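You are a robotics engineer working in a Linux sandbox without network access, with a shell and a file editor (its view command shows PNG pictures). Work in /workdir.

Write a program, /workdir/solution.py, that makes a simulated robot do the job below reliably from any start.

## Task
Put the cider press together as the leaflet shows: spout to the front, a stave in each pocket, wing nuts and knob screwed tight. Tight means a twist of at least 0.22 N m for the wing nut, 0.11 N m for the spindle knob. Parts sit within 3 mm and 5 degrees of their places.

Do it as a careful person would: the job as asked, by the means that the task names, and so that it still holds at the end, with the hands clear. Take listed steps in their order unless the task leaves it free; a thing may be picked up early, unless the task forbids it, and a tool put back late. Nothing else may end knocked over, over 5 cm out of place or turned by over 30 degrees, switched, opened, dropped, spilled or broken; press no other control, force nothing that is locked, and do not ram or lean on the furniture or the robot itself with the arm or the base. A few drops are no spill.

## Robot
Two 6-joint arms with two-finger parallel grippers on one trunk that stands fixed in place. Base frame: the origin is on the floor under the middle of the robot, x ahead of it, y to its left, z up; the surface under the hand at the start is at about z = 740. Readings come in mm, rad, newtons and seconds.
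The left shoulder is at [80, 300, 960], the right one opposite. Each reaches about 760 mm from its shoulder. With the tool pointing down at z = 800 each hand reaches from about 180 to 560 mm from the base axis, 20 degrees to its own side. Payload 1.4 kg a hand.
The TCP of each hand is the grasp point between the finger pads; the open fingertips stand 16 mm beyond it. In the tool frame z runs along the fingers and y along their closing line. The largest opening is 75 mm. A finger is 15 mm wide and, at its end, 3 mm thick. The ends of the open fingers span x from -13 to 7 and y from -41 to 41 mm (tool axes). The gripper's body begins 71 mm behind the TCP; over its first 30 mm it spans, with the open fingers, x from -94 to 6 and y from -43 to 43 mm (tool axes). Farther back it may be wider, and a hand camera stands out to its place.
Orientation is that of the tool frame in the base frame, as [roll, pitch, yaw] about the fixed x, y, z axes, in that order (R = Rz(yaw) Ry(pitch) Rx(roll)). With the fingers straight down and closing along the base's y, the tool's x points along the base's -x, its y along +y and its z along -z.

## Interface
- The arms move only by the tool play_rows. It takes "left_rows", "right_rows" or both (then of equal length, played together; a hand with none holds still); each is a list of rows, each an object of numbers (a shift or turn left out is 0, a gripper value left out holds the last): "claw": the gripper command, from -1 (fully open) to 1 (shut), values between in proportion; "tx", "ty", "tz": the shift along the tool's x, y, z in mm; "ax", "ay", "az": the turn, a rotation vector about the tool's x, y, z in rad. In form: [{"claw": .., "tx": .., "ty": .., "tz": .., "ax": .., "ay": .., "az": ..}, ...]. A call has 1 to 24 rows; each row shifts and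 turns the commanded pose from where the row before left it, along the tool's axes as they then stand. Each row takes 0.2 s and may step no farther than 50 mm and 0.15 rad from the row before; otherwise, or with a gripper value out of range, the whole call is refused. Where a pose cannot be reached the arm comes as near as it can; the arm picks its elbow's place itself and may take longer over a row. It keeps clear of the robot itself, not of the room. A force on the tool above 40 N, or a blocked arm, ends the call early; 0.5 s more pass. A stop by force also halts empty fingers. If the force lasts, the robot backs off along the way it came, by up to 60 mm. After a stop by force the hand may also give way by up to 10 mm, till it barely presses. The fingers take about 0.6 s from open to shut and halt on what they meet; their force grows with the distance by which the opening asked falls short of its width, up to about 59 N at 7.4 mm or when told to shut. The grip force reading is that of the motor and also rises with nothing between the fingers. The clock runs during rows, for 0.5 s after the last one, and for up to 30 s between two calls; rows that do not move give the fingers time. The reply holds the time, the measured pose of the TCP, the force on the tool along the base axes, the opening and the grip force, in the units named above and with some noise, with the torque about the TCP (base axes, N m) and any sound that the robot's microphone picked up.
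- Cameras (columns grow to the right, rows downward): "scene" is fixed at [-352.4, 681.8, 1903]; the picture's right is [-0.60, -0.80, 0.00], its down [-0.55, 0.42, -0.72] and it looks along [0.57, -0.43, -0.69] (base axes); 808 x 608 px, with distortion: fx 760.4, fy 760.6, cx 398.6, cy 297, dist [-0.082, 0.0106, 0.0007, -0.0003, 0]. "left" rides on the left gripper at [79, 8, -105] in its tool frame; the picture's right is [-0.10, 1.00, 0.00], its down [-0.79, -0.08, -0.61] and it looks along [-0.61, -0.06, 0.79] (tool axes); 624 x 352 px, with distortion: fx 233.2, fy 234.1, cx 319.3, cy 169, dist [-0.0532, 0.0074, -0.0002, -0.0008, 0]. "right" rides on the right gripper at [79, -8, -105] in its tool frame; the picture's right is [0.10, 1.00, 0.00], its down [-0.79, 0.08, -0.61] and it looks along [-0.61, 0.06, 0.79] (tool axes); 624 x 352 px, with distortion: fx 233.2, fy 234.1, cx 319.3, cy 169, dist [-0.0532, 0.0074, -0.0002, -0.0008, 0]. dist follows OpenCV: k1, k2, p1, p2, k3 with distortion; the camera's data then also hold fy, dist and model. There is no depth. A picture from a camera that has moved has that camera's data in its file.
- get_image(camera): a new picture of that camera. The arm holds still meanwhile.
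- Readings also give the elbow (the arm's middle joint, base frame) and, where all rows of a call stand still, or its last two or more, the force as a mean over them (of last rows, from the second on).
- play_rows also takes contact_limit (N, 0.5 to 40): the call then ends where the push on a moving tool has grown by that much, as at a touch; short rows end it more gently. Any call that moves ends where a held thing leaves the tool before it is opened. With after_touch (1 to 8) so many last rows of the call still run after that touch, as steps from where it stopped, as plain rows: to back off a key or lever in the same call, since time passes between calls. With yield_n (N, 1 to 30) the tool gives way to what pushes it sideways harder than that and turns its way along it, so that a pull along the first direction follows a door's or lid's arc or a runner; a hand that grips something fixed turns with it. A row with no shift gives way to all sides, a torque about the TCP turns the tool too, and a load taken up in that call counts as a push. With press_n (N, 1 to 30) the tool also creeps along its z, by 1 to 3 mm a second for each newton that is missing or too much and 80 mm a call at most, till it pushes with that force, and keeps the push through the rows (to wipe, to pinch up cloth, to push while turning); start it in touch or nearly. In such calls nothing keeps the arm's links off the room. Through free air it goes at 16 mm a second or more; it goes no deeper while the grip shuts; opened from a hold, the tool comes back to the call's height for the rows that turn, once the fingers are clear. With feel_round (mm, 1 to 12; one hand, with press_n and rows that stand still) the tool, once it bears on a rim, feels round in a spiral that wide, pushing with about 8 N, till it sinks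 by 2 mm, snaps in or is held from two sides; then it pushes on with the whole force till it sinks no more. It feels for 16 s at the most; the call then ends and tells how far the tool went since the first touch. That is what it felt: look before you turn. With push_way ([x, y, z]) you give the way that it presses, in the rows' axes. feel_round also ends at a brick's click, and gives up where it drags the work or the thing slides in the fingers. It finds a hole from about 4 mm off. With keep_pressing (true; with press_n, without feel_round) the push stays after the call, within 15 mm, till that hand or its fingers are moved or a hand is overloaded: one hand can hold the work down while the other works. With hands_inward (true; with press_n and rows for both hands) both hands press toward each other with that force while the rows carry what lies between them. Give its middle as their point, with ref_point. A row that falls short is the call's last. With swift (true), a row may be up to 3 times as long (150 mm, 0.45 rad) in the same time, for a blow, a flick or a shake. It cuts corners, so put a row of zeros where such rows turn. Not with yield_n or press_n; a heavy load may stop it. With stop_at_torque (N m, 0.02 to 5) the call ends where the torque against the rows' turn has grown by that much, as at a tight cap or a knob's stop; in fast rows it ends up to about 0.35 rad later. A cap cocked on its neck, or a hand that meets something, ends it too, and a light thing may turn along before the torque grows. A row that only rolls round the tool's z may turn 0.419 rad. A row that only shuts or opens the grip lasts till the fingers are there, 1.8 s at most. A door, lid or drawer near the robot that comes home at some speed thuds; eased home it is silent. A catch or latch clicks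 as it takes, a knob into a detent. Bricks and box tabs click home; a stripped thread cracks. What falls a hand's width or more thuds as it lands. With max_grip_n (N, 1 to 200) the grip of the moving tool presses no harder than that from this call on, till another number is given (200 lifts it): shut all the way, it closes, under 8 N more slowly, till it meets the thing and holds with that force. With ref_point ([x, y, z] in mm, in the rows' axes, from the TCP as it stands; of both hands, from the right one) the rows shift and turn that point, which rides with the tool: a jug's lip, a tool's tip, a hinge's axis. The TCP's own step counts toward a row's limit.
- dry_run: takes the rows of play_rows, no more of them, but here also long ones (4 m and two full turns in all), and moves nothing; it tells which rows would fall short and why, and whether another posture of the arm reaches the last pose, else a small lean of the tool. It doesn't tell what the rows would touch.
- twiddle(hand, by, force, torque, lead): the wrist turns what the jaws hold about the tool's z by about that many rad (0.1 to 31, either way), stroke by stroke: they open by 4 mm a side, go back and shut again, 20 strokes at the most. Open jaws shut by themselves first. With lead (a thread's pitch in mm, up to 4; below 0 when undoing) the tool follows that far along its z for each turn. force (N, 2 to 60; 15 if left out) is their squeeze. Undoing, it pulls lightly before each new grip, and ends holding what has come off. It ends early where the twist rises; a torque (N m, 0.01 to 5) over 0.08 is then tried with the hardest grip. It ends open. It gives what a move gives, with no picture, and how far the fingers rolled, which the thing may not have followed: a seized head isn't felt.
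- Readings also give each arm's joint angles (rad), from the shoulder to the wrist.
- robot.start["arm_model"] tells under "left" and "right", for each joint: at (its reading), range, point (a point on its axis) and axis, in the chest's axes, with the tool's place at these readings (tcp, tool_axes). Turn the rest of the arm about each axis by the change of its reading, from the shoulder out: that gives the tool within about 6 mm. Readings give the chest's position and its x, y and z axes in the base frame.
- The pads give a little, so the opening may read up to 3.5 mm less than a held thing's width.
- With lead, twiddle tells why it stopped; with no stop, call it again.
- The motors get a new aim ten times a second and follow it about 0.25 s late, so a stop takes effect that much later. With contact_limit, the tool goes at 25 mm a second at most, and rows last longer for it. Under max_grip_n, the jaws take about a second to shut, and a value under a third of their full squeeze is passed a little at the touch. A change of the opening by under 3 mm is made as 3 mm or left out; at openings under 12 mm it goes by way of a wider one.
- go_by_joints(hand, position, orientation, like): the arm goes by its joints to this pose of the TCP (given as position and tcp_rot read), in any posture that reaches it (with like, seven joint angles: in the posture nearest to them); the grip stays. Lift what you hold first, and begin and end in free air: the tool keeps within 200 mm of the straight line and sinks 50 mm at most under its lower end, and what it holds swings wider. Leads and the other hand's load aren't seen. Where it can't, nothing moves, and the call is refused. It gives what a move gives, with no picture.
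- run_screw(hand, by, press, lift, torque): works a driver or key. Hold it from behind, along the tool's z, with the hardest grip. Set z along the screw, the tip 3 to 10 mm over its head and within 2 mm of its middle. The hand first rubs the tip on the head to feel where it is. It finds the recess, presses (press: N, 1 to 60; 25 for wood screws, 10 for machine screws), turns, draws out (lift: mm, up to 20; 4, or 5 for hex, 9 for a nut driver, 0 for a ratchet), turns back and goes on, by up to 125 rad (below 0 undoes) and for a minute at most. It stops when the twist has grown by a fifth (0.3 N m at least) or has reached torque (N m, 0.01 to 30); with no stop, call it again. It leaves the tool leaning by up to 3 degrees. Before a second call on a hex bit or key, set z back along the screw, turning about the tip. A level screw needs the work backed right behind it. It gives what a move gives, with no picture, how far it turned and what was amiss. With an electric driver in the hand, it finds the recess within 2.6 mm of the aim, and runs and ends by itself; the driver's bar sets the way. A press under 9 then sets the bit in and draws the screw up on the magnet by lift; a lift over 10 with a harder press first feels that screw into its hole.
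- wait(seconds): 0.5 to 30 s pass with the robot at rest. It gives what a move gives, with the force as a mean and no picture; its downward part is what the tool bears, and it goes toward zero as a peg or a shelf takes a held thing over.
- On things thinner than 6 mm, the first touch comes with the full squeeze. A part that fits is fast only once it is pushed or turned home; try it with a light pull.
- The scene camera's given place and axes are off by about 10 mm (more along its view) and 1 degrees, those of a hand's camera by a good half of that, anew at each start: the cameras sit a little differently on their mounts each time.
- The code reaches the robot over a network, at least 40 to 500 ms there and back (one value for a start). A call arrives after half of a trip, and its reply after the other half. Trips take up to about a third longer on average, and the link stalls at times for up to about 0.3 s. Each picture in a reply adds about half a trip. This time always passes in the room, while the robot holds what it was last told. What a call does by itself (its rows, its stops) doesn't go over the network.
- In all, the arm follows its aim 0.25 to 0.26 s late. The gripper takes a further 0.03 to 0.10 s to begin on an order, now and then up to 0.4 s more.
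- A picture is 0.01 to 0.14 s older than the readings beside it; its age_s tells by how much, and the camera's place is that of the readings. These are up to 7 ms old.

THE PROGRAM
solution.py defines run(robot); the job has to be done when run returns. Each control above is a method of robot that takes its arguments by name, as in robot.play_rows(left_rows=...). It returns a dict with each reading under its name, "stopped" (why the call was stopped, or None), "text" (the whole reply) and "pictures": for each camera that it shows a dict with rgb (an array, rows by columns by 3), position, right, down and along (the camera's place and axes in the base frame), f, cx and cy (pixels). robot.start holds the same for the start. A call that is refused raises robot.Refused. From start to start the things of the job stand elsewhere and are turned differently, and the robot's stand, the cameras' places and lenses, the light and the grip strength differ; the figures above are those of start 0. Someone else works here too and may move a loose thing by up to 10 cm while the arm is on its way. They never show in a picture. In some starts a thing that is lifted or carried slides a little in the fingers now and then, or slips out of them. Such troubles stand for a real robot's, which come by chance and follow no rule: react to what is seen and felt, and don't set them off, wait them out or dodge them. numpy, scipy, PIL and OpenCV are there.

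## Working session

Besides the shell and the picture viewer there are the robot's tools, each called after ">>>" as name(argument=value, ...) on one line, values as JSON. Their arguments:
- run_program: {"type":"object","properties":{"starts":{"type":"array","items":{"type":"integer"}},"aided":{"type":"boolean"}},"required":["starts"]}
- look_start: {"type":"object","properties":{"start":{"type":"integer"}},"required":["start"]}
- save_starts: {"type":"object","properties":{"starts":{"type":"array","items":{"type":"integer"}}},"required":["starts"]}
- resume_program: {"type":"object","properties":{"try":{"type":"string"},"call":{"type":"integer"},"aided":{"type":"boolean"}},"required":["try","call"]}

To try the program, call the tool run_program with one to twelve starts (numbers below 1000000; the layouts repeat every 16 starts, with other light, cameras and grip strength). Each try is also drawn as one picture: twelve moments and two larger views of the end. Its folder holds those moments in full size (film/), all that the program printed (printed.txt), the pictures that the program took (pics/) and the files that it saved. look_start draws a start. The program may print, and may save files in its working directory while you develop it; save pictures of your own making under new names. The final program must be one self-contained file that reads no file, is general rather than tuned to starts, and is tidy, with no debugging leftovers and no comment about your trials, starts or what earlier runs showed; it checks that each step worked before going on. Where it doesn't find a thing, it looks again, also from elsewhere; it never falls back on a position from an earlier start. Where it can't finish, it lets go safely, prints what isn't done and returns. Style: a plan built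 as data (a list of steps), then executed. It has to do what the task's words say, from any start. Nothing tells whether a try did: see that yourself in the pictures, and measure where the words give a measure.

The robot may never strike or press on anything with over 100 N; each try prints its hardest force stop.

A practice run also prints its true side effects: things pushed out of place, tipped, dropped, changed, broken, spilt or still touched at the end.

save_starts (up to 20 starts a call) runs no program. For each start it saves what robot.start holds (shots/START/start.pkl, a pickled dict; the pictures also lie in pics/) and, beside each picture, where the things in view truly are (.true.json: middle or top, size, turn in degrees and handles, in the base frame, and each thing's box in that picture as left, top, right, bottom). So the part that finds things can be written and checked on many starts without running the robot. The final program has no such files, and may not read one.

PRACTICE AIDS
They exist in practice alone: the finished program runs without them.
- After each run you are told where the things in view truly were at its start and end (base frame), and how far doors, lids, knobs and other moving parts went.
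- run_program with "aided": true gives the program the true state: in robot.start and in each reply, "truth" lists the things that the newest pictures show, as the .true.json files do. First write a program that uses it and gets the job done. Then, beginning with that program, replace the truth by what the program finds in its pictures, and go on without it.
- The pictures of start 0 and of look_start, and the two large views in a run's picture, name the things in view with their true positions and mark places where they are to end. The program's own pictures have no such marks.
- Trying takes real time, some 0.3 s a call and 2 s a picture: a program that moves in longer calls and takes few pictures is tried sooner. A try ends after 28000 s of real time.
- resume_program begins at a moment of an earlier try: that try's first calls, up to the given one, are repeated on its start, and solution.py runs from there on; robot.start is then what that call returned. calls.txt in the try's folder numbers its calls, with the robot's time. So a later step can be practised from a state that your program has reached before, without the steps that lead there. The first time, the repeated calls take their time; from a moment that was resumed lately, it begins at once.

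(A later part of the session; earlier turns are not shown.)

```bash
cd /workdir; cat src/n_look.py src/j_plan.py
```

```text
# ---------------------------------------------------------------- getting about and looking

SOUGHT = ("leaflet", "pan", "wheel", "base", "rack", "plate", "hoop", "yoke", "cradle", "rest", *NUTS, "knob")
# Postures that leave the scene camera a free view, and poses (of the left hand) that overlook the table.
PARKED = {hand: np.array([85 * SIDE[hand], -15, 125, 65, 0, 0]) * DEG for hand in HANDS}
LOOKOUTS = (((330, 370, 1020), 15, 15), ((340, 250, 1080), -15, 22), ((340, 150, 1010), -35, 12))
# How far a thing may be off and still count as seen where it was believed to be.
ASTRAY = spread(5, 6)


def lookout(hand, point, heading, tilt):
    return joints_for(hand, tool_pose(np.multiply(point, (1, SIDE[hand], 1)), heading * SIDE[hand] * DEG, tilt * DEG))


class Scout(Arms):
    """Arms that find their way and look at things."""

    def travel(self, hand, joints, opening=None):
        """Go to a posture by a free path; the other arm makes way if it must."""
        wide = self.belief.opening[hand] if opening is None else opening
        path = find_path(self.belief, hand, joints, wide)
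        if path is None and find_path(self.belief, hand, joints, wide, False) is not None:
            self.go(OTHER[hand], REST[OTHER[hand]])
            path = find_path(self.belief, hand, joints, wide)
        if path is None:
            raise Mishap(f"the {hand} arm finds no free path")
        if not self.follow(hand, path[1:], opening):
            raise Mishap(f"the {hand} arm was stopped on its way: {self.reply['stopped']}")

    def go(self, hand, joints):
        """Go to a posture if there is a free path; the answer says whether the arm is there."""
        if length(self.belief.joints[hand] - joints) < 0.1:
            return True
        path = find_path(self.belief, hand, joints, self.belief.opening[hand])
        return path is not None and self.follow(hand, path[1:])

    def make_way(self, hand, tools, opening):
        """Send the other arm to rest if it stands near any of the poses that this hand is to take."""
        room = Room(self.belief, hand)
        room.items = room.items[-1 - len(LIMBS):]
        if room.clearance(np.array(tools), opening, held_points(self.belief, hand)).min() < PATH_ROOM:
            self.go(OTHER[hand], REST[OTHER[hand]])

    def look(self, camera, *wanted, skip=(), most=3):
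        """Take a picture and learn from it; a loose thing that is plainly gone from its spot is sought around it."""
        view = self.view(camera)
        view.correct(wanted, skip, most)
        if any(fit.good for fit in view.fits.values()):
            for name, fit in list(view.fits.items()):
                if fit.seen > 60 and fit.support < 0.25 and name in SOUGHT[1:] and self.belief.parent[name] is None:
                    self.seek(name, [view], self.belief.middle(name)[:2, None] + (-150, 150))
        return view

    def survey(self):
        """Learn the cameras' mounts, the table and where every thing is."""
        unfitted = {hand for hand in HANDS if not View(self.belief, hand, self.reply["pictures"][hand]).fit_mount(hand)}
        for hand in HANDS:
            self.follow(hand, [np.r_[self.belief.joints[hand][0], REST[hand][1:]], PARKED[hand]])
        scene = self.view("scene")
        scene.learn_tint()
        scene.find_table()
        views = [self.seek_missing(scene)]
        for pose in LOOKOUTS:
            for hand in HANDS:
                self.follow(hand, [lookout(hand, *pose)])
                view = self.view(hand)
                if hand in unfitted and view.fit_mount(hand):
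                    unfitted.remove(hand)
                if pose is LOOKOUTS[0]:
                    view.learn_tint()
                view.correct(most=8)
                views.append(self.seek_missing(view))
        scene = self.view("scene")
        scene.correct(most=8)
        for name in SOUGHT[1:]:
            self.seek(name, [*views, scene])

    def seek(self, name, views, area=None):
        """Seek a thing in some views; where it was believed to be it stays, unless they show it elsewhere."""
        search, known = Search(self.belief, name), name in self.belief.local
        for view in views:
            search.add(view)
        if known:
            search.propose(None, self.belief.pose(name), spread(2, 2))
        if not known or search.guesses[0].merit < BEYOND_DOUBT:
            for view in views:
                search.scan(view, area)
        if (best := search.best()) and not (known and search.alike(best.pose, self.belief.pose(name))):
            search.settle()

    def seek_missing(self, view):
        for name in SOUGHT:
            if name not in self.belief.local:
                self.seek(name, [view])
        return view

    def free_hands(self, point):
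        """The hands that hold nothing, the one nearer to a point first."""
        return sorted((hand for hand in HANDS if not self.belief.children(hand)),
                      key=lambda hand: length(shoulder(hand) - point))

    def take_post(self, hand, points, unlike=None, keep_off=(), stay=True):
        """Bring a hand's camera to where it sees some points, from aside of a line of sight if one is given."""
        for joints in find_views(self.belief, hand, points, unlike, keep_off)[:5]:
            if joints is None:
                if stay:
                    return True
            elif (path := find_path(self.belief, hand, joints, FULL_OPENING)) is not None:
                return self.follow(hand, path[1:], FULL_OPENING)
        return False

    def inspect(self, name):
        """Look at a thing afresh; the answer says whether it is seen about where it is believed to be."""
        belief = self.belief
        points, middle = apply(belief.pose(name), shape_of(name).cloud()), belief.middle(name)
        points = points[::len(points) // 40 + 1]
        for hand in self.free_hands(middle):
            if self.take_post(hand, points, middle - belief.pose(hand + " camera")[:3, 3], stay=False):
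                if self.look(hand, skip=[name]).match(name, slack=ASTRAY):
                    return True
        return False

    def search_views(self, near):
        """Ever more views of the table, beginning with those of a spot above it and of the table below that."""
        ring = np.array([(math.cos(a), math.sin(a), 0) for a in degrees(0, 330, 30)])
        unknown = [(boxes("table", ((-90, 90), (-90, 90), (0, 100))), shift(*near[:2], TABLE))]
        for points in (near + 30 * ring + 10 * UP, np.r_[near[:2], TABLE + 30] + 100 * ring):
            for hand in self.free_hands(near):
                if self.take_post(hand, points, keep_off=unknown):
                    yield self.look(hand)
        for hand in HANDS:
            self.go(hand, PARKED[hand])
        yield self.look("scene", most=8)
        for pose, hand in itertools.product(LOOKOUTS, self.free_hands(near)):
            if self.go(hand, lookout(hand, *pose)):
                yield self.look(hand, most=6)

    def perches(self, name):
        """Where a thing may sit other than on the table: in its holder, or in its place in the press."""
        found = [(holder, pose) for holder, held in CONTENTS.items() if name in held for pose in held.values()]
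        step = next((step for step in PLAN if step.name == kind_of(name)), None)
        if step and (step.on == "base" or self.belief.parent.get(step.on) == "base"):
            found += [(step.on, seat @ stand(0, 0, z, yaw)) for seat in step.seats
                      for z in ((0, step.entry - 2) if step.torque else (0,))
                      for yaw in (step.yaws[:12] if step.name == "nut" else step.yaws[:1])]
        return [(parent, pose) for parent, pose in found if parent in self.belief.local]

    def find(self, name):
        """Search for a thing that is not where it was believed to be, or that was never seen."""
        belief = self.belief
        if (holder := belief.parent.get(name)) in CONTENTS and not self.inspect(holder):
            self.find(holder)
        near = belief.middle(name) if name in belief.local else np.r_[belief.table.mean(1), TABLE]
        near[2] = max(near[2], TABLE)
        search = Search(belief, name)
        for parent, local in self.perches(name):
            search.propose(parent, local, PERCHED)
        for view in self.search_views(near):
            search.add(view)
            search.scan(view)
            if name in PARTS:
                search.scan(view, near[:2, None] + (-150, 150), FLOORS[1:])
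            if len(search.views) > 1 and search.settle() and self.inspect(name):
                return
        raise Mishap(f"the {name} is nowhere to be seen")
# ---------------------------------------------------------------- planning transfers

# Where a thing is let go: on what, its pose there, the height from which it comes straight down to that pose,
# how far it then still falls, how far it must be turnable in the grip, a rating, and whether that is its seat.
Place = collections.namedtuple("Place", "parent pose rise drop twist cost final", defaults=(0.0, 0.0, 0.0, False))
Transfer = collections.namedtuple("Transfer", "hand grip place cost")
LEAST_ROOM = 0.05
BACK_OFF = 50.0
REGRASP_COST = 9.0
# How things may be set down on the table on their way, besides upright; a nut on its wings, where it cannot roll.
LYING = {"nut": shift(0, 8, 13.4) @ turn(0, 123 * DEG), "yoke": shift(-31, 0, 17) @ turn(1, PI / 2),
         "stave": shift(-50, 0, 5) @ turn(1, PI / 2)}
# Where a fingertip hooks into a ring: how far from its middle, and how high.
HOOKS = {"hoop": (34, 9), "wheel": (31, 4)}


def lift_for(belief, name):
    """How far a thing has to go straight up to be clear of all the others."""
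    room, heights = Room(belief, "left", [name], False), np.arange(20, 230, 8)
    points = apply(belief.pose(name), shape_of(name).cloud()) + heights[:, None, None] * UP
    return float(heights[(room.distances(points).min(1) > 6).argmax()])


def spare_places(belief, name, shun=None, apart=100):
    """Free places, about so far apart, where a thing can be set down and taken anew; if need be away from a point.

    They are on the table; the yoke also has its cradle, the wheel the empty rack, and a nut the top of the yoke.
    """
    shape, room, here = shape_of(name), Room(belief, "left", [name], False), belief.pose(name)
    (front, back), (right, left) = belief.table
    rests = [np.eye(4)] if kind_of(name) != "stave" else []
    if kind_of(name) in LYING and (lean_of(here) > 0.7 or not rests):
        rests.append(LYING[kind_of(name)])
    xs = np.arange(front + 20 + 0.8 * min(shape.radius, 60), min(back - 60, 700), 20)
    spots = np.array([(x, y, TABLE) for x in xs for y in np.arange(max(right + 80, -560), min(left - 80, 560), 20)])
    room.items = room.items[4:]
    free = room.distances(spots[:, None] + [(r * math.cos(a), r * math.sin(a), 10) for a in degrees(0, 330, 30)
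                                            for r in (0, 0.25 * shape.radius, 0.5 * shape.radius + 20)]).min(1)
    worth = free - 0.1 * np.abs(spots[:, 0] - 380) - 0.02 * np.abs(spots[:, 1]) + 15 * (spots[:, 0] == xs[0])
    worth[free < 5] = -np.inf
    places = []
    while len(places) < 2.2e6 * len(rests) / apart ** 2 and worth.max() > -np.inf:
        spot = spots[worth.argmax()]
        worth[np.linalg.norm(spots - spot, axis=1) < apart] = -np.inf
        for rest, yaw in itertools.product(rests, degrees(0, 340, 20)):
            pose = stand(*spot, yaw) @ rest
            points = apply(pose, shape.cloud(12))
            clear = room.distances(points).min()
            away = shun is None or np.linalg.norm(points - shun, axis=1).min() > 170
            if clear > 10 and away and points[:, 0].min() > front + 8:
                places.append(Place(None, pose, 25.0, cost=(FAR - clear) / 12 + length(spot - here[:3, 3]) / 400))
    if name == "yoke" and "cradle" in belief.local:
        places = [place._replace(cost=place.cost + 4) for place in places]
        places += [Place("cradle", stand(0, 0, 9.2, yaw), 30.0) for yaw in ALONG]
    if name in NUTS and belief.parent.get("yoke") == "base" and shun is None:
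        places += [Place("yoke", stand(0, y, YOKE_TOP, yaw), 25.0, cost=4) for y in (-48, 48) for yaw in ALL_ROUND[:12]]
    if name == "wheel" and "rack" in belief.local and not belief.children("rack"):
        places += [Place("rack", stand(0, y, 25.5, yaw), 25.0, cost=1.5)
                   for y in (-25, 25) for yaw in degrees(0, 345, 15)]
    return places


def find_hook(belief, name):
    """A hand, a pose of its shut fingers just inside a ring's near rim, and the pull that brings the ring nearer."""
    pose, shape, (radius, height), best = belief.pose(name), shape_of(name), HOOKS[kind_of(name)], []
    for hand in HANDS:
        room, toward = Room(belief, hand, [name], False), shoulder(hand) - pose[:3, 3]
        for aside, far in itertools.product(degrees(-50, 50, 10), (90, 60)):
            spot = stand(*pose[:3, 3], math.atan2(toward[1], toward[0]) + aside)
            pull = far * spot[:3, 0]
            swept = apply(pose, shape.cloud()) + np.linspace(0.2, 1, 5)[:, None, None] * pull + 5 * UP
            if room.distances(swept).min() < 4:
                continue
            tools = np.array([spot @ tool_pose((radius - inset, 0, height), PI, tilt) @ turn(2, roll) @ shift(z=-FINGERTIP)
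                              for inset in (0, 6) for tilt in degrees(25, 50, 5) for roll in (0, *ACROSS)])
            stations = np.array([tools, moved(tools, 25 * UP), moved(tools, pull)])
            reach = joint_room(belief.joints_to_read(hand, stations)).min(0) - LEAST_ROOM
            past = shape.distances(apply(inv(pose) @ tools, finger_points(0.0)).reshape(-1, 3)).reshape(len(tools), -1)
            clear = np.minimum(room.clearance(stations, 0).min(0), past.min(1) - 2)
            best += [(far / 30 - abs(aside) + min(clear[k], 2) + min(10 * reach[k], 1.5) - 4 * tools[k, 2, 2], hand,
                      tools[k], pull) for k in np.flatnonzero((reach > 0) & (clear > 0))]
    return max(best, key=lambda item: item[0])[1:] if best else None


class Transfers:
    """The search for a hand and a grip that take a thing to one of its places, by way of others if need be."""

    def __init__(self, belief, name, goals, more=(), failed=(), held=None, without=()):
        self.belief, self.name, self.goals, self.held = belief, name, list(goals), held
        self.grips = grips_on(kind_of(name)) + table_grips(kind_of(name), belief.pose(name))
        self.rooms = [Room(belief, hand, [name, *without], False, more) for hand in HANDS]
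        self.places, self.failed = [Place(None, belief.pose(name), lift_for(belief, name))], failed

    def stations(self, places, grips):
        """The tool's poses at places with grips (arrays that broadcast): shut on the thing, and open."""
        rise, twist = (np.array([getattr(p, field) for p in places.flat]).reshape(places.shape)
                       for field in ("rise", "twist"))
        poses = np.array([(self.belief.pose(p.parent) @ p.pose) for p in places.flat]).reshape(places.shape + (4, 4))
        tools = poses @ grips
        shut = [tools, moved(tools, rise[..., None] * UP), moved(tools, rise[..., None] * UP / 2)]
        if twist.any():
            tools = poses @ turn(2, -twist) @ grips
            shut.append(tools)
        return poses, shut, [moved(tools, far * way_out(tools)) for far in (BACK_OFF, 0, 10, 25)]

    def leeways(self):
        """How much less room than usual will do for each grip: the one that already holds the thing has some."""
        return np.r_[np.zeros(len(self.grips) - 1), 1.5 * (self.held is not None)]

    def rough_costs(self, places):
        """The cost of each hand and grip at each place, from reach alone."""
        closing, settled = np.array([g[:2] for g in self.grips]).transpose(1, 0, 2, 3)
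        costs, leeway = [], self.leeways()
        for place in places:
            _, shut, wide = self.stations(as_array([place]), settled if costs else closing)
            tools = np.array(shut[:2] + shut[3:] + wide[:1])
            camera = apply(shut[0], np.array([(98.0, 0, -90)]))[:, 0]
            low = (camera[:, 2] < TABLE - leeway) & (camera[:, 0] > self.belief.table[0, 0])
            joints = [self.belief.joints_to_read(hand, tools) for hand in HANDS]
            room = joint_room(np.array(joints)).min(1)
            spare = np.array([self.belief.spare_reach(hand, each[0]) for hand, each in zip(HANDS, joints)])
            strain = 4 * np.maximum(1 - room / 0.3, 0) ** 2 + (4 + 8 * place.final) * np.maximum(1 - spare / 9, 0) ** 2
            fit = (room > LEAST_ROOM - leeway / 40) & ~low & np.array([g.firm or not place.final for g in self.grips])
            costs.append(np.where(fit, strain + place.cost + [g.cost / 2 + 0.05 for g in self.grips], np.inf).ravel())
        return np.array(costs)

    def clearances(self, rows, columns):
        """The room that a hand and grip (by column) have at a place (by row), coming and going."""
        out = np.zeros(len(rows))
        for side, room in enumerate(self.rooms):
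            own = np.flatnonzero(columns // len(self.grips) == side)
            if len(own):
                grips = [self.grips[k % len(self.grips)] for k in columns[own]]
                holds = np.array([grip.settled if row else grip.pose for grip, row in zip(grips, rows[own])])
                poses, shut, wide = self.stations(as_array(self.places)[rows[own]], holds)
                width, opening = np.array([(g.width, g.opening) for g in grips]).T
                points, need = hand_points(opening)
                near = apply(np.linalg.inv(poses) @ np.array(wide[2:]), points)
                past = shape_of(self.name).distances(near.reshape(-1, 3)).reshape(near.shape[:-1]) - need
                out[own] = np.min([room.clearance(np.array(shut), width).min(0), 3 * past.min((0, 2)),
                                   room.clearance(np.array(wide), opening).min(0)], 0)
        return out

    def search(self, vias=()):
        """The first transfer of the cheapest chain, or None.  Room is checked only where a chain would need it."""
        holder = self.belief.parent[self.name]
        if holder in HANDS:
            self.grips = self.grips * bool(vias) + [self.held._replace(settled=inv(self.belief.local[self.name]))]
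        self.places = self.places[:1] + self.goals + list(vias)
        costs, rows = self.rough_costs(self.places), np.arange(len(self.places))
        costs[1 + len(self.goals):] += REGRASP_COST / 2
        checked, goals = np.isinf(costs), (rows > 0) & (rows <= len(self.goals))
        if holder in HANDS:
            costs[0], checked[0] = np.inf, True
            costs[0, (HANDS.index(holder) + 1) * len(self.grips) - 1] = 0.1
        for hand, grip, place in self.failed:
            gaps = np.array([gap(grip.pose, other.pose) for other in self.grips])
            alike = np.flatnonzero((gaps < (15, 0.2)).all(1)) + HANDS.index(hand) * len(self.grips)
            for row, other in enumerate(self.places):
                if row == 0 if place is None else row and gap(place.pose, other.pose) < (9, 0.2) and other.parent == place.parent:
                    costs[row, alike] += 6
        for attempt in range(150):
            weights = costs + 0.1 * attempt * ~checked
            (come, come_grips), (go, go_grips) = chain_costs(weights, rows == 0), chain_costs(weights, goals)
            if np.isinf(go[0]):
                return None
            chain, row = [], 0
            while not goals[row]:
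                column = (weights[row] + go_grips).argmin()
                chain += [(row, column), ((weights[:, column] + go).argmin(), column)]
                row = chain[-1][0]
            if all(checked[entry] for entry in chain):
                side, k = divmod(chain[0][1], len(self.grips))
                return Transfer(HANDS[side], self.grips[k], self.places[chain[1][0]], go[0])
            through = weights + np.minimum(come[:, None] + go_grips, go[:, None] + come_grips)
            through[checked] = np.inf
            picks = {entry for entry in chain if not checked[entry]}
            for part in (rows[:1], rows[goals], rows[1 + len(self.goals):]):
                flat = through[part].ravel()
                near = np.flatnonzero(flat < go[0] + 3)
                picks |= {(part[k // costs.shape[1]], k % costs.shape[1]) for k in near[np.argsort(flat[near])[:40]]}
            entries = tuple(np.array(list(picks)).T)
            clear = np.maximum(self.clearances(*entries) + self.leeways()[entries[1] % len(self.grips)], 1e-9)
            costs[entries] += np.where(clear > 1e-9, 4 / (1 + clear) + 1.5 * np.maximum(1 - clear / 10, 0), np.inf)
            checked[entries] = True
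        return None


def chain_costs(weights, ends):
    """The cheapest chain of places (rows) and grips (columns) from each place and each grip to one of the ends."""
    places = np.where(ends, 0.0, np.inf)
    for _ in range(4):
        grips = (weights + places[:, None]).min(0)
        places = np.minimum(places, (weights + grips).min(1))
    return places, grips


def as_array(items):
    out = np.empty(len(items), object)
    for k, item in enumerate(items):
        out[k] = item
    return out
```

```bash
cd /workdir; cat src/i_grips.py src/k_paths.py dev/harness.py dev/sol_harness.py
```

```text
# ---------------------------------------------------------------- grips and room

# The tool's pose in a thing's frame as the fingers close and once the pads have squared the thing, its width there,
# the opening before and after, a rating, within how many degrees the pads square it (0 if they do not), whether
# it keeps still enough in them to be seated, and how much lower the fingertips go to bear on the table as they close.
Grip = collections.namedtuple("Grip", "pose settled width opening cost square firm dip", defaults=(0.0,))
PAD = np.array([-2.0, 0.0, 8.0])
ALONG, ACROSS, ALL_ROUND = (0, PI), (PI / 2, -PI / 2), degrees(0, 345, 15)
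FAR = 40.0


def pinches(point, headings, width, spare, cost=0.0, tilts=(-20, 75), back=0.0, poses=(np.eye(4),), square=0.0,
            firm=True, leans=(0,), ahead=0.0):
    """Grips with the pads on a point, or that far back or ahead of it, at every tilt about the closing line.

    Leaning ones meet the thing's faces at an angle and turn it as they close, which gives some more reach.
    """
    grips = []
    for pose, heading, lean in itertools.product(poses, headings, leans):
        for tilt in degrees(*tilts, 5 if firm and not lean else 10):
            tools = (pose @ stand(*point, heading) @ turn(0, np.array([lean * DEG, 0])) @ tool_pose((0, 0, 0), 0, tilt)
                     @ shift(*-PAD - (ahead, 0, back)))
            grips.append(Grip(*tools, width, width + spare + abs(lean) / 4,
                              cost + min(abs(tilt - 0.3), 1) + (6 + abs(lean) / 4 if lean else 0), square, firm))
    return grips


def hand_points(opening):
    """Points on the fingers and the gripper's body, for one opening or many, and the room each point needs."""
    fingers, body = finger_points(0.0), GRIPPER_BODY.cloud(13)
    points = np.r_[fingers, body]
    apart = np.r_[np.sign(np.arange(len(fingers)) // 2 % 2 - 0.5), np.zeros(len(body))][:, None] * (0, 0.5, 0)
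    return points + np.asarray(opening)[..., None, None] * apart, np.interp(points[:, 2], (-62, -10), (5, 0.5))


def yoke_grips():
    half, fine = turn(2, np.array(ALONG)), degrees(0, 352.5, 7.5)
    for y in (0, 35, 65, 90):
        yield from pinches((0, y, 33), ACROSS, 33.6, 14, (y / 30) ** 2, poses=half[:1 + (y > 0)], square=0.5)
    for y in (-85, -60, -32, 32, 60, 85):
        sides = [shift(6.5 * side, y, 31) @ turn(1, side * PI / 2) @ turn(2, PI / 2) for side in (-1, 1)]
        yield from pinches((0, 0, 0), ALONG, 25.5, 14, 2 + (y / 30) ** 2, (-20, 60), poses=sides, square=0.7,
                           firm=abs(y) < 70, leans=(0, -15, 15, -30, 30))
    for z in (53, 55):
        yield from pinches((0, 0, z), degrees(0, 300, 60), 26.8, 14, 1.5 * (z - 51), (10, 75))
    yield from pinches((0, 0, 55), degrees(30, 330, 60), 30.6, 12, 5, (10, 75), firm=False)
    yield from pinches((0, 0, 91), ALONG + ACROSS, 9.6, 14, 4, (10, 110), 3)
    yield from pinches((0, 0, 78), fine, 22, 14, 6, (20, 90), firm=False)
    yield from pinches((0, 0, 99.5), fine, 7.4, 14, 7, (20, 90), 3, firm=False)


def wheel_grips():
    rim = turn(2, ALL_ROUND)
    for z, tilts in ((7, (0, 30)), (8, (35, 65))):
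        yield from pinches((23, 0, z), ALONG, 7, 11, 0.5, tilts, 4, rim[::6], 1.5)
        yield from pinches((29, 0, z), ALONG, 7, 11, 1.5, tilts, 4, rim[::6], 1.5)
        yield from pinches((0, 0, z + 1), degrees(45, 315, 90), 33.4, 9, 0, tilts, 3)
        yield from pinches((48, 0, z), ACROSS, 11.5, 11, 5, tilts, 4, rim, firm=False)


def table_grips(kind, pose):
    """Grips with the fingertips sliding on the table: on a washer, or on the wings of a nut that lies level."""
    floor = apply(pose, SHAPES[kind].points)[:, 2].min()
    if floor < TABLE + 4 and kind == "washer":
        height, headings, width = 1, ALL_ROUND, 25
    elif floor < TABLE + 4 and kind == "nut" and lean_of(pose) > 0.7 and abs(pose[2, 0]) < 0.17:
        height, headings, width = 17, np.add(ACROSS, math.atan2(pose[1, 0], pose[0, 0])), 45
    else:
        return []
    spot, grips = np.r_[(pose @ shift(z=height))[:2, 3], max(floor, TABLE) + 1.6], []
    for heading, tilt in itertools.product(headings, degrees(-30, 40, 5)):
        tool = inv(pose) @ tool_pose(spot, heading, tilt) @ shift(-np.clip(20 * tilt, -4, 4), 0, -FINGERTIP)
        grips.append(Grip(tool, tool, width, width + 11, 3 + 2 * abs(tilt), 0.0, True, 3.0))
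    return grips


@functools.lru_cache(None)
def grips_on(kind):
    """Every way to hold a kind of thing that keeps the rest of the hand off it."""
    rim, half = turn(2, ALL_ROUND), turn(2, np.array(ALONG))
    grips = {
        "pan": lambda: pinches((78.5, 0, 15), ACROSS, 3, 11, 0, (-20, 55), 0, turn(2, degrees(0, 350, 10)), 1.5),
        "stave": lambda: [*pinches((0, 0, 87), ACROSS, 10, 12, square=0.35),
                          *pinches((0, 0, 88), ALONG, 32, 9, 1, square=0.6),
                          *pinches((0, 0, 93), ACROSS, 10, 8, 2, back=3, square=0.35),
                          *pinches((0, 0, 94), ALONG, 32, 6, 3, back=3, square=0.6),
                          *pinches((0, 0, 98.5), ALONG, 32, 7, 5, (20, 75), 3, square=0.6),
                          *pinches((0, 7, 93), ACROSS, 10, 8, 2.5, back=3, poses=half, square=0.35)],
        "hoop": lambda: pinches((60.2, 0, 17), ACROSS, 13.7, 9, 0, (0, 55), poses=rim),
        "plate": lambda: [*pinches((0, 0, 88), ALL_ROUND, 29.6, 14, 0, (0, 70)),
                          *pinches((0, 0, 93), degrees(0, 352.5, 7.5), 29.6, 14, 3, (70, 80), 3)],
        "yoke": yoke_grips,
        "washer": lambda: [*pinches((0, 0, 1), ALL_ROUND, 25, 9, 0, (0, 60), 4),
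                           *pinches((0, 0, 1), degrees(0, 355, 5), 25, 9, 4, (10, 45), 5.5, ahead=4)],
        "nut": lambda: [*pinches((0, 0, 12), ALONG, 18.8, 10),
                        *pinches((0, 0, 17), ACROSS, 45, 12, 1.5, (-110, 110), 3.5),
                        *table_grips("nut", shift(z=TABLE) @ LYING["nut"]),
                        *pinches((0, 0, 7.5), ACROSS, 10, 12, 4, (-40, 40), 4, firm=False,
                                 poses=half @ shift(z=5) @ turn(2, PI / 2) @ turn(1, PI / 2))],
        "wheel": wheel_grips,
        "knob": lambda: pinches((0, 0, 12), ALL_ROUND, 26, 12, 0, (0, 70))}[kind]()
    kept = []
    for grip in grips:
        (shut, _), (wide, need) = hand_points(grip.width), hand_points(grip.opening)
        stem = LIMBS[5].cloud(13) - WRIST_TO_TCP
        checks = (grip.settled, shut, -3.5), (grip.pose, wide, need), (grip.pose, stem, 6), (grip.settled, stem, 6)
        if all((SHAPES[kind].distances(apply(tool, points)) > room).all() for tool, points, room in checks):
            kept.append(grip)
    return kept


def way_out(tools):
    """The direction in which open fingers leave a thing: backward and up, square to the closing line."""
    closing = tools[..., :3, 1]
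    return unit(UP - closing * closing[..., 2:] - tools[..., :3, 2])


class Room:
    """What one arm has to keep clear of: the furniture, the things, the robot itself."""

    def __init__(self, belief, hand, without=(), other_arm=True, more=()):
        self.belief, self.hand = belief, hand
        (front, back), (right, left) = belief.table
        furniture = [((front - 25, back), (right, left + 25), (TABLE - 100, TABLE)),
                     ((back, back + 200), (right, left), (TABLE, 2000)), ((0, back), (right - 200, right), (TABLE, 2000))]
        items = [(boxes("table", ranges), np.eye(4)) for ranges in furniture] + [(TRUNK, np.eye(4)), *more]
        items += [(shape_of(name), belief.pose(name)) for name in belief.things()
                  if name not in without and belief.parent[name] != hand]
        if other_arm:
            items += arm_shapes(belief.arm(OTHER[hand])[0], belief.opening[OTHER[hand]])
        self.items = []
        for shape, pose in items:
            corners = apply(pose, shape.points)
            self.items.append((shape, inv(pose), corners.min(0) - FAR, corners.max(0) + FAR))

    def distances(self, points):
        """How far each point is from everything, up to FAR."""
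        flat = points.reshape(-1, 3)
        out, (x, y, z) = np.full(len(flat), FAR), np.ascontiguousarray(flat.T)
        for shape, back, low, high in self.items:
            near = np.flatnonzero((z < high[2]) & (y > low[1]) & (y < high[1]) & (x > low[0]) & (x < high[0])
                                  & (z > low[2]))
            if len(near):
                out[near] = np.minimum(out[near], shape.distances(apply(back, flat[near])))
        return out.reshape(points.shape[:-1])

    def clearance(self, tools, opening, held=None):
        """The room left round the arm, and round the points of a held thing, with the tool at each pose."""
        frames = self.belief.links_at(self.hand, self.belief.joints_to_read(self.hand, tools))
        points, need = hand_points(opening)
        parts = [(apply(tools, points), need), (apply(tools, LIMBS[5].cloud(13) - WRIST_TO_TCP), 4),
                 (apply(frames[3], LIMBS[3].cloud(22)), 10), (apply(frames[2], LIMBS[2].cloud(28)), 12)]
        if held is not None:
            parts.append((apply(tools, held), 2))
        return np.min([(self.distances(points) - need).min(-1) for points, need in parts], 0)


def arm_shapes(frames, opening):
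    return [(gripper_shape(round(opening), 2.0), frames[-1])] + [(shape, frames[link]) for link, shape in LIMBS.items()]
# ---------------------------------------------------------------- planning paths and views

REST = {hand: np.array([12 * SIDE[hand], -22, 100, 70, 0, 0]) * DEG for hand in HANDS}
PATH_ROOM = 18.0


def held_points(belief, hand):
    held = [apply(belief.local[name], shape_of(name).cloud(10)) for name in belief.children(hand)]
    return held[0] if held else None


def joint_line(hand, start, end, step):
    """Joint angles from one posture to another, so close that no piece of the hand moves farther than the step."""
    ends = apply(links(hand, np.linspace(start, end, 7))[-1], np.array([(0, 0, 60.0), (150, 0, -100), (-150, 0, -100)]))
    count = np.linalg.norm(np.diff(ends, axis=0), axis=2).max() * 6 / step
    return np.linspace(start, end, max(math.ceil(count), 1) + 1)


def find_path(belief, hand, goal, opening, other_arm=True):
    """Postures (as read) through which the arm gets to a goal posture with room to spare, or None."""
    room, held, start = Room(belief, hand, (), other_arm), held_points(belief, hand), belief.joints[hand]

    def tools_at(joints):
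        return belief.links_at(hand, joints)[-1] @ belief.local[hand]

    ends = tools_at(np.array([start, goal]))
    tight = room.clearance(ends, opening, held)
    if tight[1] < -1.5:
        return None

    def pinch(joints):
        """For each posture: 0 with ample room, up to 1 with the least that will do, and beyond that infinity."""
        tools = tools_at(joints)
        away = np.linalg.norm(tools[:, None, :3, 3] - ends[:, :3, 3], axis=2)
        ample = np.minimum((np.minimum(tight, 6) - 2 + 0.2 * away).min(1), PATH_ROOM)
        least = np.minimum((np.minimum(tight, 4) - 2.1 + 0.02 * away).min(1), 6)
        part = np.maximum(ample - room.clearance(tools, opening, held), 0) / (ample - least)
        return np.where(part > 1, np.inf, part)

    nodes = [REST[hand]]
    for joints, tool in zip((start, goal), ends):
        near = [moved(tool, far * way) for far in (45, 100, 170) for way in (UP, way_out(tool), -tool[:3, 2])]
        near += [moved(tool, (45 * math.cos(a), 45 * math.sin(a), 15)) for a in degrees(0, 300, 60)]
        near = belief.joints_to_read(hand, np.array(near)) + joints - belief.joints_to_read(hand, tool)
        tucked = [np.r_[q[0], REST[hand][1:4] * part + q[1:4] * (1 - part), q[4:]]
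                  for q in (joints, near[3]) for part in (0.35, 0.7, 1)]
        nodes += [*near, *tucked]
    random = np.random.default_rng(0)
    for extra in (0, 60):
        pool = np.array(nodes)
        pool = np.r_[pool, pool[random.integers(len(pool), size=extra)] + random.normal(0, 0.25, (extra, 6))]
        pool = pool[joint_room(pool) > 0.02]
        pool = np.r_[[start, goal], pool[pinch(pool) <= 1]]
        lengths = np.linalg.norm((pool[:, None] - pool) * (1, 1, 0.8, 0.5, 0.4, 0.25), axis=2) + 0.05
        checked = set()
        for attempt in range(400):
            far, before = dijkstra(lengths, False, 0, True)
            if np.isinf(far[1]):
                break
            chain = [1]
            while chain[-1]:
                chain.append(before[chain[-1]])
            for a, b in zip(chain, chain[1:]):
                if (a, b) not in checked:
                    checked |= {(a, b), (b, a)}
                    worst = pinch(joint_line(hand, pool[a], pool[b], 12))
                    lengths[a, b] = lengths[b, a] = lengths[a, b] * (1 + 10 * worst.mean()) + 3 * worst.max() ** 2
                    if worst.max() > (attempt > 300):
                        break
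            else:
                return pool[chain[::-1]]
    return None


def view_worth(camera, points, blockers, unlike):
    """How well a camera sees the points: from near, from the side, and not as another camera does."""
    seen = apply(inv(camera), points)
    shown = (np.abs(seen[:, :2]) < seen[:, 2:] * (1.1, 0.65)).all(1)
    for shape, pose in blockers:
        back = inv(pose)
        shown[shown] = ~shape.hides(apply(back, camera[:3, 3]), apply(back, points[shown]))
    sight = points.mean(0) - camera[:3, 3]
    askew = 1.0 if unlike is None else 0.35 + length(np.cross(unit(sight * (1, 1, 0)), unit(unlike * (1, 1, 0))))
    return shown.mean() * 200 / length(sight) * askew * (0.6 + length(unit(sight)[:2]))


def find_views(belief, hand, points, unlike=None, keep_off=()):
    """Postures from which a hand's camera sees some points, the best first; None stands for staying put."""
    middle, mount = points.mean(0), belief.local[hand + " camera"]
    room = Room(belief, hand, (), True, keep_off)
    tools = []
    for heading, tilt, far, aside in itertools.product(degrees(-120, 120, 20), degrees(-30, 75, 15), (190, 250, 330),
                                                       (-0.5, 0, 0.5)):
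        tool = tool_pose((0, 0, 0), heading, tilt)
        tools.append(moved(tool, middle - apply(tool @ mount, far * unit(np.array([aside, -0.33, 1])))))
    tools = np.array(tools)
    tools = tools[joint_room(belief.joints_to_read(hand, tools)) > 0.1]
    hopes = np.array([view_worth(tool @ mount, middle[None], (), unlike) for tool in tools])
    tools = tools[np.argsort(-hopes * np.random.default_rng(0).uniform(0.6, 1, len(hopes)))[:260]]
    tools = np.r_[[belief.pose(hand)], tools]
    clear = room.clearance(tools, FULL_OPENING) > PATH_ROOM + 4
    blockers = [(shape_of(name), belief.pose(name)) for name in belief.things()
                if length(belief.pose(name)[:3, 3] - middle) < shape_of(name).radius + 200]
    blockers += arm_shapes(belief.arm(OTHER[hand])[0], belief.opening[OTHER[hand]])
    rated = []
    for k in np.flatnonzero(clear)[:45]:
        worth = view_worth(tools[k] @ mount, points, blockers + [(gripper_shape(round(FULL_OPENING), 2.0), tools[k])], unlike)
        rated.append((worth * (1 if k else 1.25), belief.joints_to_read(hand, tools[k]) if k else None))
    return [joints for worth, joints in sorted(rated, key=lambda item: -item[0]) if worth > 0]
"""Development harness: logs calls, saves checkpoints, resumes."""
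import sys,os,glob,pickle,time,json,traceback,functools
sys.path.insert(0,'/workdir/dev')
import built as S
from built import *
np.set_printoptions(precision=1,suppress=True,linewidth=190)
cv2.setNumThreads(1)
class Spy:
    def __init__(s,robot,n=0):
        s.robot,s.start,s.n,s.Refused=robot,robot.start,n,robot.Refused;s.f=open('log.txt','w');s.t=time.time();s.job=None;s.pic=0
    def say(s,*a): print('%d|%.0fs'%(s.n,time.time()-s.t),*a,file=s.f,flush=True)
    def __getattr__(s,name):
        def call(**k):
            r=getattr(s.robot,name)(**k);s.n+=1
            if name=='get_image':
                s.last=(k['camera'],r['pictures'][k['camera']],r.get('truth'))
            else:
                hs=[h for h in HANDS if h+'_rows' in k or k.get('hand')==h] or HANDS
                rows=k.get(hs[0]+'_rows',[]);extra={a:(np.round(b,2).tolist() if isinstance(b,(list,float)) else b) for a,b in k.items() if 'rows' not in a}
                notes=[l for l in r['text'].split('\n') if not l.startswith(('time_s','left_','right_','chest','stops so')) and 'joints allow' not in l]
                s.say('   ',name[:4],len(rows),extra or '',*[f"{h[0]} {np.array(r[h+'_position'])} F{np.array(r[h+'_wrist_force'])} T{r[h+'_ft_torque']} w{r[h+'_grip_width']}" for h in hs],*notes)
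            return r
        return call
def wrap_all(spy):
    def wrap(cls,name,before=None,after=None):
        f=getattr(cls,name);f=getattr(f,'orig',f)
        def g(self,*a,**k):
            if before:before(self,*a,**k)
            r=f(self,*a,**k)
            if after:after(self,r,*a,**k)
            return r
        g.orig=f;setattr(cls,name,g)
    def viewed(j,v,cam):
        b=dict(j.belief.__dict__);b['cov']=b['cov'].astype('f4');v.n=spy.n
        pickle.dump(dict(cam=cam,pic={k:x for k,x in spy.last[1].items()},belief=b,truth=spy.last[2]),open(f'v{spy.n:04d}.pkl','wb'))
    wrap(Arms,'view',after=viewed)
    def matched(v,r,name,*a,**k):
        f=v.fits[name];spy.say('      ',v.camera[0].upper(),name,'ok' if r else 'NO','sup %.2f seen %d sur %.0f'%(f.support,f.seen,getattr(f,'surprise',-1)),*((f.offset[:3],f.offset[3:]/DEG) if hasattr(f,'offset') else ()))
        if hasattr(v,'n'):pickle.dump((v.belief.shapes(v.camera).keys().__len__(),{n:p for n,(s,p) in v.belief.shapes(v.camera).items()}),open(f'p{v.n:04d}.pkl','wb'))
    wrap(View,'match',after=matched)
    wrap(Search,'settle',before=lambda q:spy.say('      settle',q.name,len(q.views),*['%.0f%s%s'%(g.merit,g.parent or '',apply(g.pose,shape_of(q.name).middle).round()) for g in sorted(q.guesses,key=lambda g:-g.merit)[:3]]))
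    def offed(j,r,name,place): spy.say('     off',name,r[:3],r[3:]/DEG)
    wrap(Handler,'off',after=offed)
    def held(j,r,n,cam,*a,**k):
        o=six_of(shift(*-PAD)@j.belief.local[n]@j.grips[j.belief.parent[n]].settled@shift(*PAD));spy.say('     hold',n,cam,r,o[:3],o[3:]/DEG)
    wrap(Handler,'see_hold',after=held)
    ti=lambda T:round(math.degrees(math.acos(min(1,-T[2,2]))))
    wrap(Handler,'fetch',before=lambda j,n,h,g:spy.say('FETCH',n,h,'w',g.width,'tilt',ti(j.belief.pose(n)@g.pose),'at',j.belief.pose(n)[:3,3]))
    wrap(Handler,'put',before=lambda j,n,p:spy.say('PUT',n,p.parent,p.pose[:3,3],'yaw %.0f'%(yaw_of(p.pose)/DEG),'tilt',ti(j.tool_for(n,p)),'drop',p.drop),after=lambda j,r,n,p:j.off(n,p))
    wrap(Arms,'twist',after=lambda j,r,h,ax:spy.say('     twist %.2f'%r,'lag',(j.short/DEG).round(1)))
    wrap(Arms,'follow',after=lambda j,r,h,*a:spy.say('     lag',j.short/DEG,'sag',j.sag[h]/DEG))
    wrap(Scout,'travel',before=lambda j,h,*a:spy.say('  travel',h))
    wrap(Scout,'inspect',before=lambda j,n:spy.say('INSPECT',n))
    wrap(Scout,'find',before=lambda j,n:spy.say('FIND',n))
    wrap(Mishap,'__init__',before=lambda e,*a:spy.say('MISHAP',*a))
def save(job,spy,k,tag=''):
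    d={a:b for a,b in job.__dict__.items() if a!='robot'};d['reply']={a:b for a,b in d['reply'].items() if a!='pictures'}
    pickle.dump((spy.n,k,d),open('c%04d.pkl'%spy.n,'wb'));spy.say('CHECKPOINT',k,tag)
    with open('/workdir/dev/checkpoints.txt','a') as f:f.write(json.dumps([os.getcwd()+'/c%04d.pkl'%spy.n,d['reply']['left_position'],d['reply']['right_position']])+'\n')
def begin(robot):
    """The job and the number of the next step; resumes where a checkpoint has the same readings."""
    spy=Spy(robot);wrap_all(spy)
    if robot.start.get('time_s',0)==0 and 'scene' in robot.start.get('pictures',{}) and 'left_position' in robot.start:
        job=Job(spy);job.survey();job.robot.wait(seconds=0.5);save(job,spy,0);return job,spy,0
    r=robot.start;here=np.r_[r['left_position'],r['right_position']]
    C=[json.loads(l) for l in open('/workdir/dev/checkpoints.txt')][::-1]
    path=min(C,key=lambda c:round(np.abs(np.r_[c[1],c[2]]-here).max()))
    n,k,d=pickle.load(open(path[0],'rb'));print('resumed',path[0],'step',k,'off %.1f'%np.abs(np.r_[path[1],path[2]]-here).max())
    job=Job.__new__(Job);job.__dict__.update(d);job.robot=spy;spy.n=n;job.reply=r;job.__dict__.setdefault('free_seats',d.get('seats'));job.belief.__dict__.setdefault('weights',dict(WEIGHTS));job.belief.read(r);return job,spy,k
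def steps(robot,last=99,count=99,only=None):
    job,spy,k0=begin(robot)
    for k in only or range(k0,min(last+1,len(PLAN),k0+count)):
        t=time.time();n=spy.n
        try: job.do(PLAN[k])
        except Mishap as e: print('step',k,'MISHAP',e);break
        job.robot.wait(seconds=0.5);save(job,spy,k+1);print('step',k,PLAN[k].name,'done: call',spy.n,'(%d calls, %.0f s)'%(spy.n-n,time.time()-t))
    return job,spy
def whole(robot):
    job,spy=steps(robot);job.withdraw()
import sys;sys.path.insert(0,'/workdir/dev')
from harness import *
def run(robot): whole(robot)
```

```bash
cd /workdir; cat src/a_geom.py; cat dev/ed.py; cat dev/build.py
```

```text
"""Put the cider press together with two soft arms.

The arms are not where their readings say, so one Kalman filter holds the arms' errors, the cameras'
mounts and the pose of every part, and each picture updates it by fitting the parts' edges.  Grasps and
paths are searched for reach and clearance, and every step is checked before the next one begins.
Lengths are in mm, angles in rad.
"""
import collections
import functools
import itertools
import math

import cv2
import numpy as np
from scipy.sparse.csgraph import dijkstra
from scipy.spatial.transform import Rotation

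# ---------------------------------------------------------------- poses

PI = math.pi
DEG = PI / 180
TABLE = 740.0
UP = np.array([0, 0, 1.0])
HANDS = ("left", "right")
SIDE = {"left": 1, "right": -1}
OTHER = {"left": "right", "right": "left"}


def frame(rot, pos):
    out = np.eye(4)
    out[:3, :3], out[:3, 3] = rot, pos
    return out


def shift(x=0.0, y=0.0, z=0.0):
    return frame(np.eye(3), (x, y, z))


def turn(axis, angle):
    """A turn about the x, y or z axis (0, 1, 2); an array of angles gives an array of poses."""
    out, i, j = np.zeros(np.shape(angle) + (4, 4)), (axis + 1) % 3, (axis + 2) % 3
    out[..., axis, axis] = out[..., 3, 3] = 1
    out[..., i, i] = out[..., j, j] = np.cos(angle)
    out[..., j, i] = np.sin(angle)
    out[..., i, j] = -out[..., j, i]
    return out


def stand(x, y, z, yaw=0.0):
    return shift(x, y, z) @ turn(2, yaw)


def moved(poses, by):
    """Poses shifted along the base's axes."""
    out = np.array(poses)
    out[..., :3, 3] += by
    return out


def inv(pose):
    return frame(pose[:3, :3].T, -pose[:3, :3].T @ pose[:3, 3])


def apply(pose, points):
    """Points carried by a pose, or by each of an array of poses."""
    if pose.ndim > 2:
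        return points @ pose[..., :3, :3].swapaxes(-1, -2) + pose[..., None, :3, 3]
    return np.asarray(points, float) @ pose[:3, :3].T + pose[:3, 3]


def step_of(six):
    """The pose that a shift and a rotation vector make."""
    return frame(cv2.Rodrigues(np.array(six[3:], float))[0], six[:3])


def six_of(pose):
    return np.r_[pose[:3, 3], Rotation.from_matrix(pose[:3, :3]).as_rotvec()]


def adjoint(pose):
    (x, y, z), rot, out = pose[:3, 3], pose[:3, :3], np.zeros((6, 6))
    out[:3, :3] = out[3:, 3:] = rot
    out[:3, 3:] = np.array([[0, -z, y], [z, 0, -x], [-y, x, 0]]) @ rot
    return out


def blend(a, b, part):
    """The pose that part of the way from a to b."""
    return a @ step_of(six_of(inv(a) @ b) * part)


def gap(a, b):
    """Distance and angle between two poses."""
    six = six_of(inv(a) @ b)
    return length(six[:3]), length(six[3:])


def line(a, b, far, angle):
    """Poses after a on the straight way to b, no farther apart than that."""
    count = max(math.ceil(max(np.divide(gap(a, b), (far, angle)))), 1)
    return np.array([blend(a, b, (k + 1) / count) for k in range(count)])


def length(vector):
    return float(np.linalg.norm(vector))


def unit(vectors):
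    return vectors / np.maximum(np.linalg.norm(vectors, axis=-1, keepdims=True), 1e-9)


def wrap(angle, period=2 * PI):
    return (angle + period / 2) % period - period / 2


def yaw_of(pose):
    return math.atan2(pose[1, 0] - pose[0, 1], pose[0, 0] + pose[1, 1])


def unturned(pose):
    return pose @ turn(2, -yaw_of(pose))


def lean_of(pose):
    return math.acos(min(1.0, max(-1.0, pose[2, 2])))


def degrees(first, last, step):
    return np.arange(first, last + step / 2, step) * DEG


def spread(mm, deg):
    """Covariance of a pose from its standard deviations, each one number or three."""
    return np.diag(np.r_[np.broadcast_to(mm, 3), np.broadcast_to(deg, 3) * DEG] ** 2)


def tool_pose(point, heading=0.0, tilt=0.0):
    """The tool at a point, its closing line level, its fingers tilted from straight down toward the heading."""
    return stand(*point, heading) @ turn(1, PI - tilt)


# ---------------------------------------------------------------- the arms

JOINT_LOW = np.array([-2.58, -1.536, 0.035, -1.536, -1.536, -2.059])
JOINT_HIGH = np.array([2.58, 2.059, 3.054, 1.536, 1.536, 2.059])
JOINT_AXES = (2, 1, 1, 1, 0, 2)
JOINT_STEPS = (shift(), shift(20), shift(0, 0, 264), shift(-60, 0, 245), shift(0, 0, 74.05), shift())
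WRIST_TO_TCP = np.array([44, 0, 166.3])
FOREARM, FOREARM_BEND = math.hypot(60, 245), math.atan2(60, 245)
# The elbow's angle at which the arm is as good as straight.
STRAIGHT = 0.37


def shoulder(hand):
    return np.array([60.0, 300.0 * SIDE[hand], 960.0])


def tool_read(reply, hand):
    return frame(Rotation.from_euler("xyz", reply[hand + "_tcp_rot"]).as_matrix(), reply[hand + "_position"])


def links(hand, joints):
    """The frames of the six links and of the tool."""
    pose, out = shift(*shoulder(hand)), []
    for k, (axis, step) in enumerate(zip(JOINT_AXES, JOINT_STEPS)):
        pose = pose @ step @ turn(axis, joints[..., k])
        out.append(pose)
    return out + [pose @ shift(*WRIST_TO_TCP)]


def joints_for(hand, poses):
    """The joint angles that put the tool at a pose, or at each of many; too far off, the elbow comes out straight."""
    x, y, z = np.moveaxis(poses[..., :3, 3] - poses[..., :3, :3] @ WRIST_TO_TCP - shoulder(hand), -1, 0)
    swing = np.arctan2(y, x)
    rot = turn(2, -swing) @ poses
    pitch = (np.arctan2(rot[..., 0, 2], rot[..., 2, 2]) + 0.5) % (2 * PI) - 0.5
    out, up = np.hypot(x, y) - 20 - 74.05 * np.sin(pitch), z - 74.05 * np.cos(pitch)
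    bend = np.arccos(np.clip((out * out + up * up - 264 ** 2 - FOREARM ** 2) / (2 * 264 * FOREARM), -1, 1))
    lift = np.arctan2(out, up) - np.arctan2(FOREARM * np.sin(bend), 264 + FOREARM * np.cos(bend))
    elbow = bend + FOREARM_BEND
    return np.stack([swing, lift, elbow, pitch - lift - elbow, np.arcsin(np.clip(-rot[..., 1, 2], -1, 1)),
                     np.arctan2(rot[..., 1, 0], rot[..., 1, 1])], -1)


def joint_room(joints):
    """How far the joints are from their ends and the elbow from straight."""
    return np.minimum(np.minimum(joints - JOINT_LOW, JOINT_HIGH - joints).min(-1), 0.45 * (joints[..., 2] - STRAIGHT))


def lengthwise(joints):
    """The part of a shift (3 by 3) that an arm cannot take up because it is nearly straight."""
    bend = joints[2] - FOREARM_BEND
    along = (turn(2, joints[0]) @ turn(1, joints[1] + bend / 2))[:3, 2]
    return np.outer(along, along) / (1 + (bend / 0.17) ** 2)


def joint_twists(frames):
    """The twist, in the base frame, that each joint gives the tool (6 by 6)."""
    axes = np.array([f[:3, axis] for f, axis in zip(frames, JOINT_AXES)])
    return np.c_[np.cross([f[:3, 3] for f in frames[:6]], axes), axes].T


def joint_torques(frames, point, force):
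    """The torques (N m) that a force at a point of the tool's frame puts on the joints."""
    point = frames[-1][..., :3, :3] @ point + frames[-1][..., :3, 3]
    return np.stack([(np.cross(point - f[..., :3, 3], force) * f[..., :3, axis]).sum(-1)
                     for f, axis in zip(frames, JOINT_AXES)], -1) / 1000
def sub(path,*pairs):
    p='/workdir/'+path;s=open(p).read()
    for a,b in zip(pairs[::2],pairs[1::2]):
        assert s.count(a)==1,(path,s.count(a),a)
        s=s.replace(a,b)
    open(p,'w').write(s)
def between(path,a,b,new):
    p='/workdir/'+path;s=open(p).read();assert s.count(a)==1,(s.count(a),a);i=s.index(a);j=s.index(b,i) if b else len(s)
    open(p,'w').write(s[:i]+new+s[j:])
import glob,sys
def build(out='/workdir/dev/built.py'):
    parts=[open(f).read().strip('\n') for f in sorted(glob.glob('/workdir/src/*.py'))]
    open(out,'w').write('\n\n\n'.join(parts)+'\n')
if __name__=='__main__': build(*sys.argv[1:])
```

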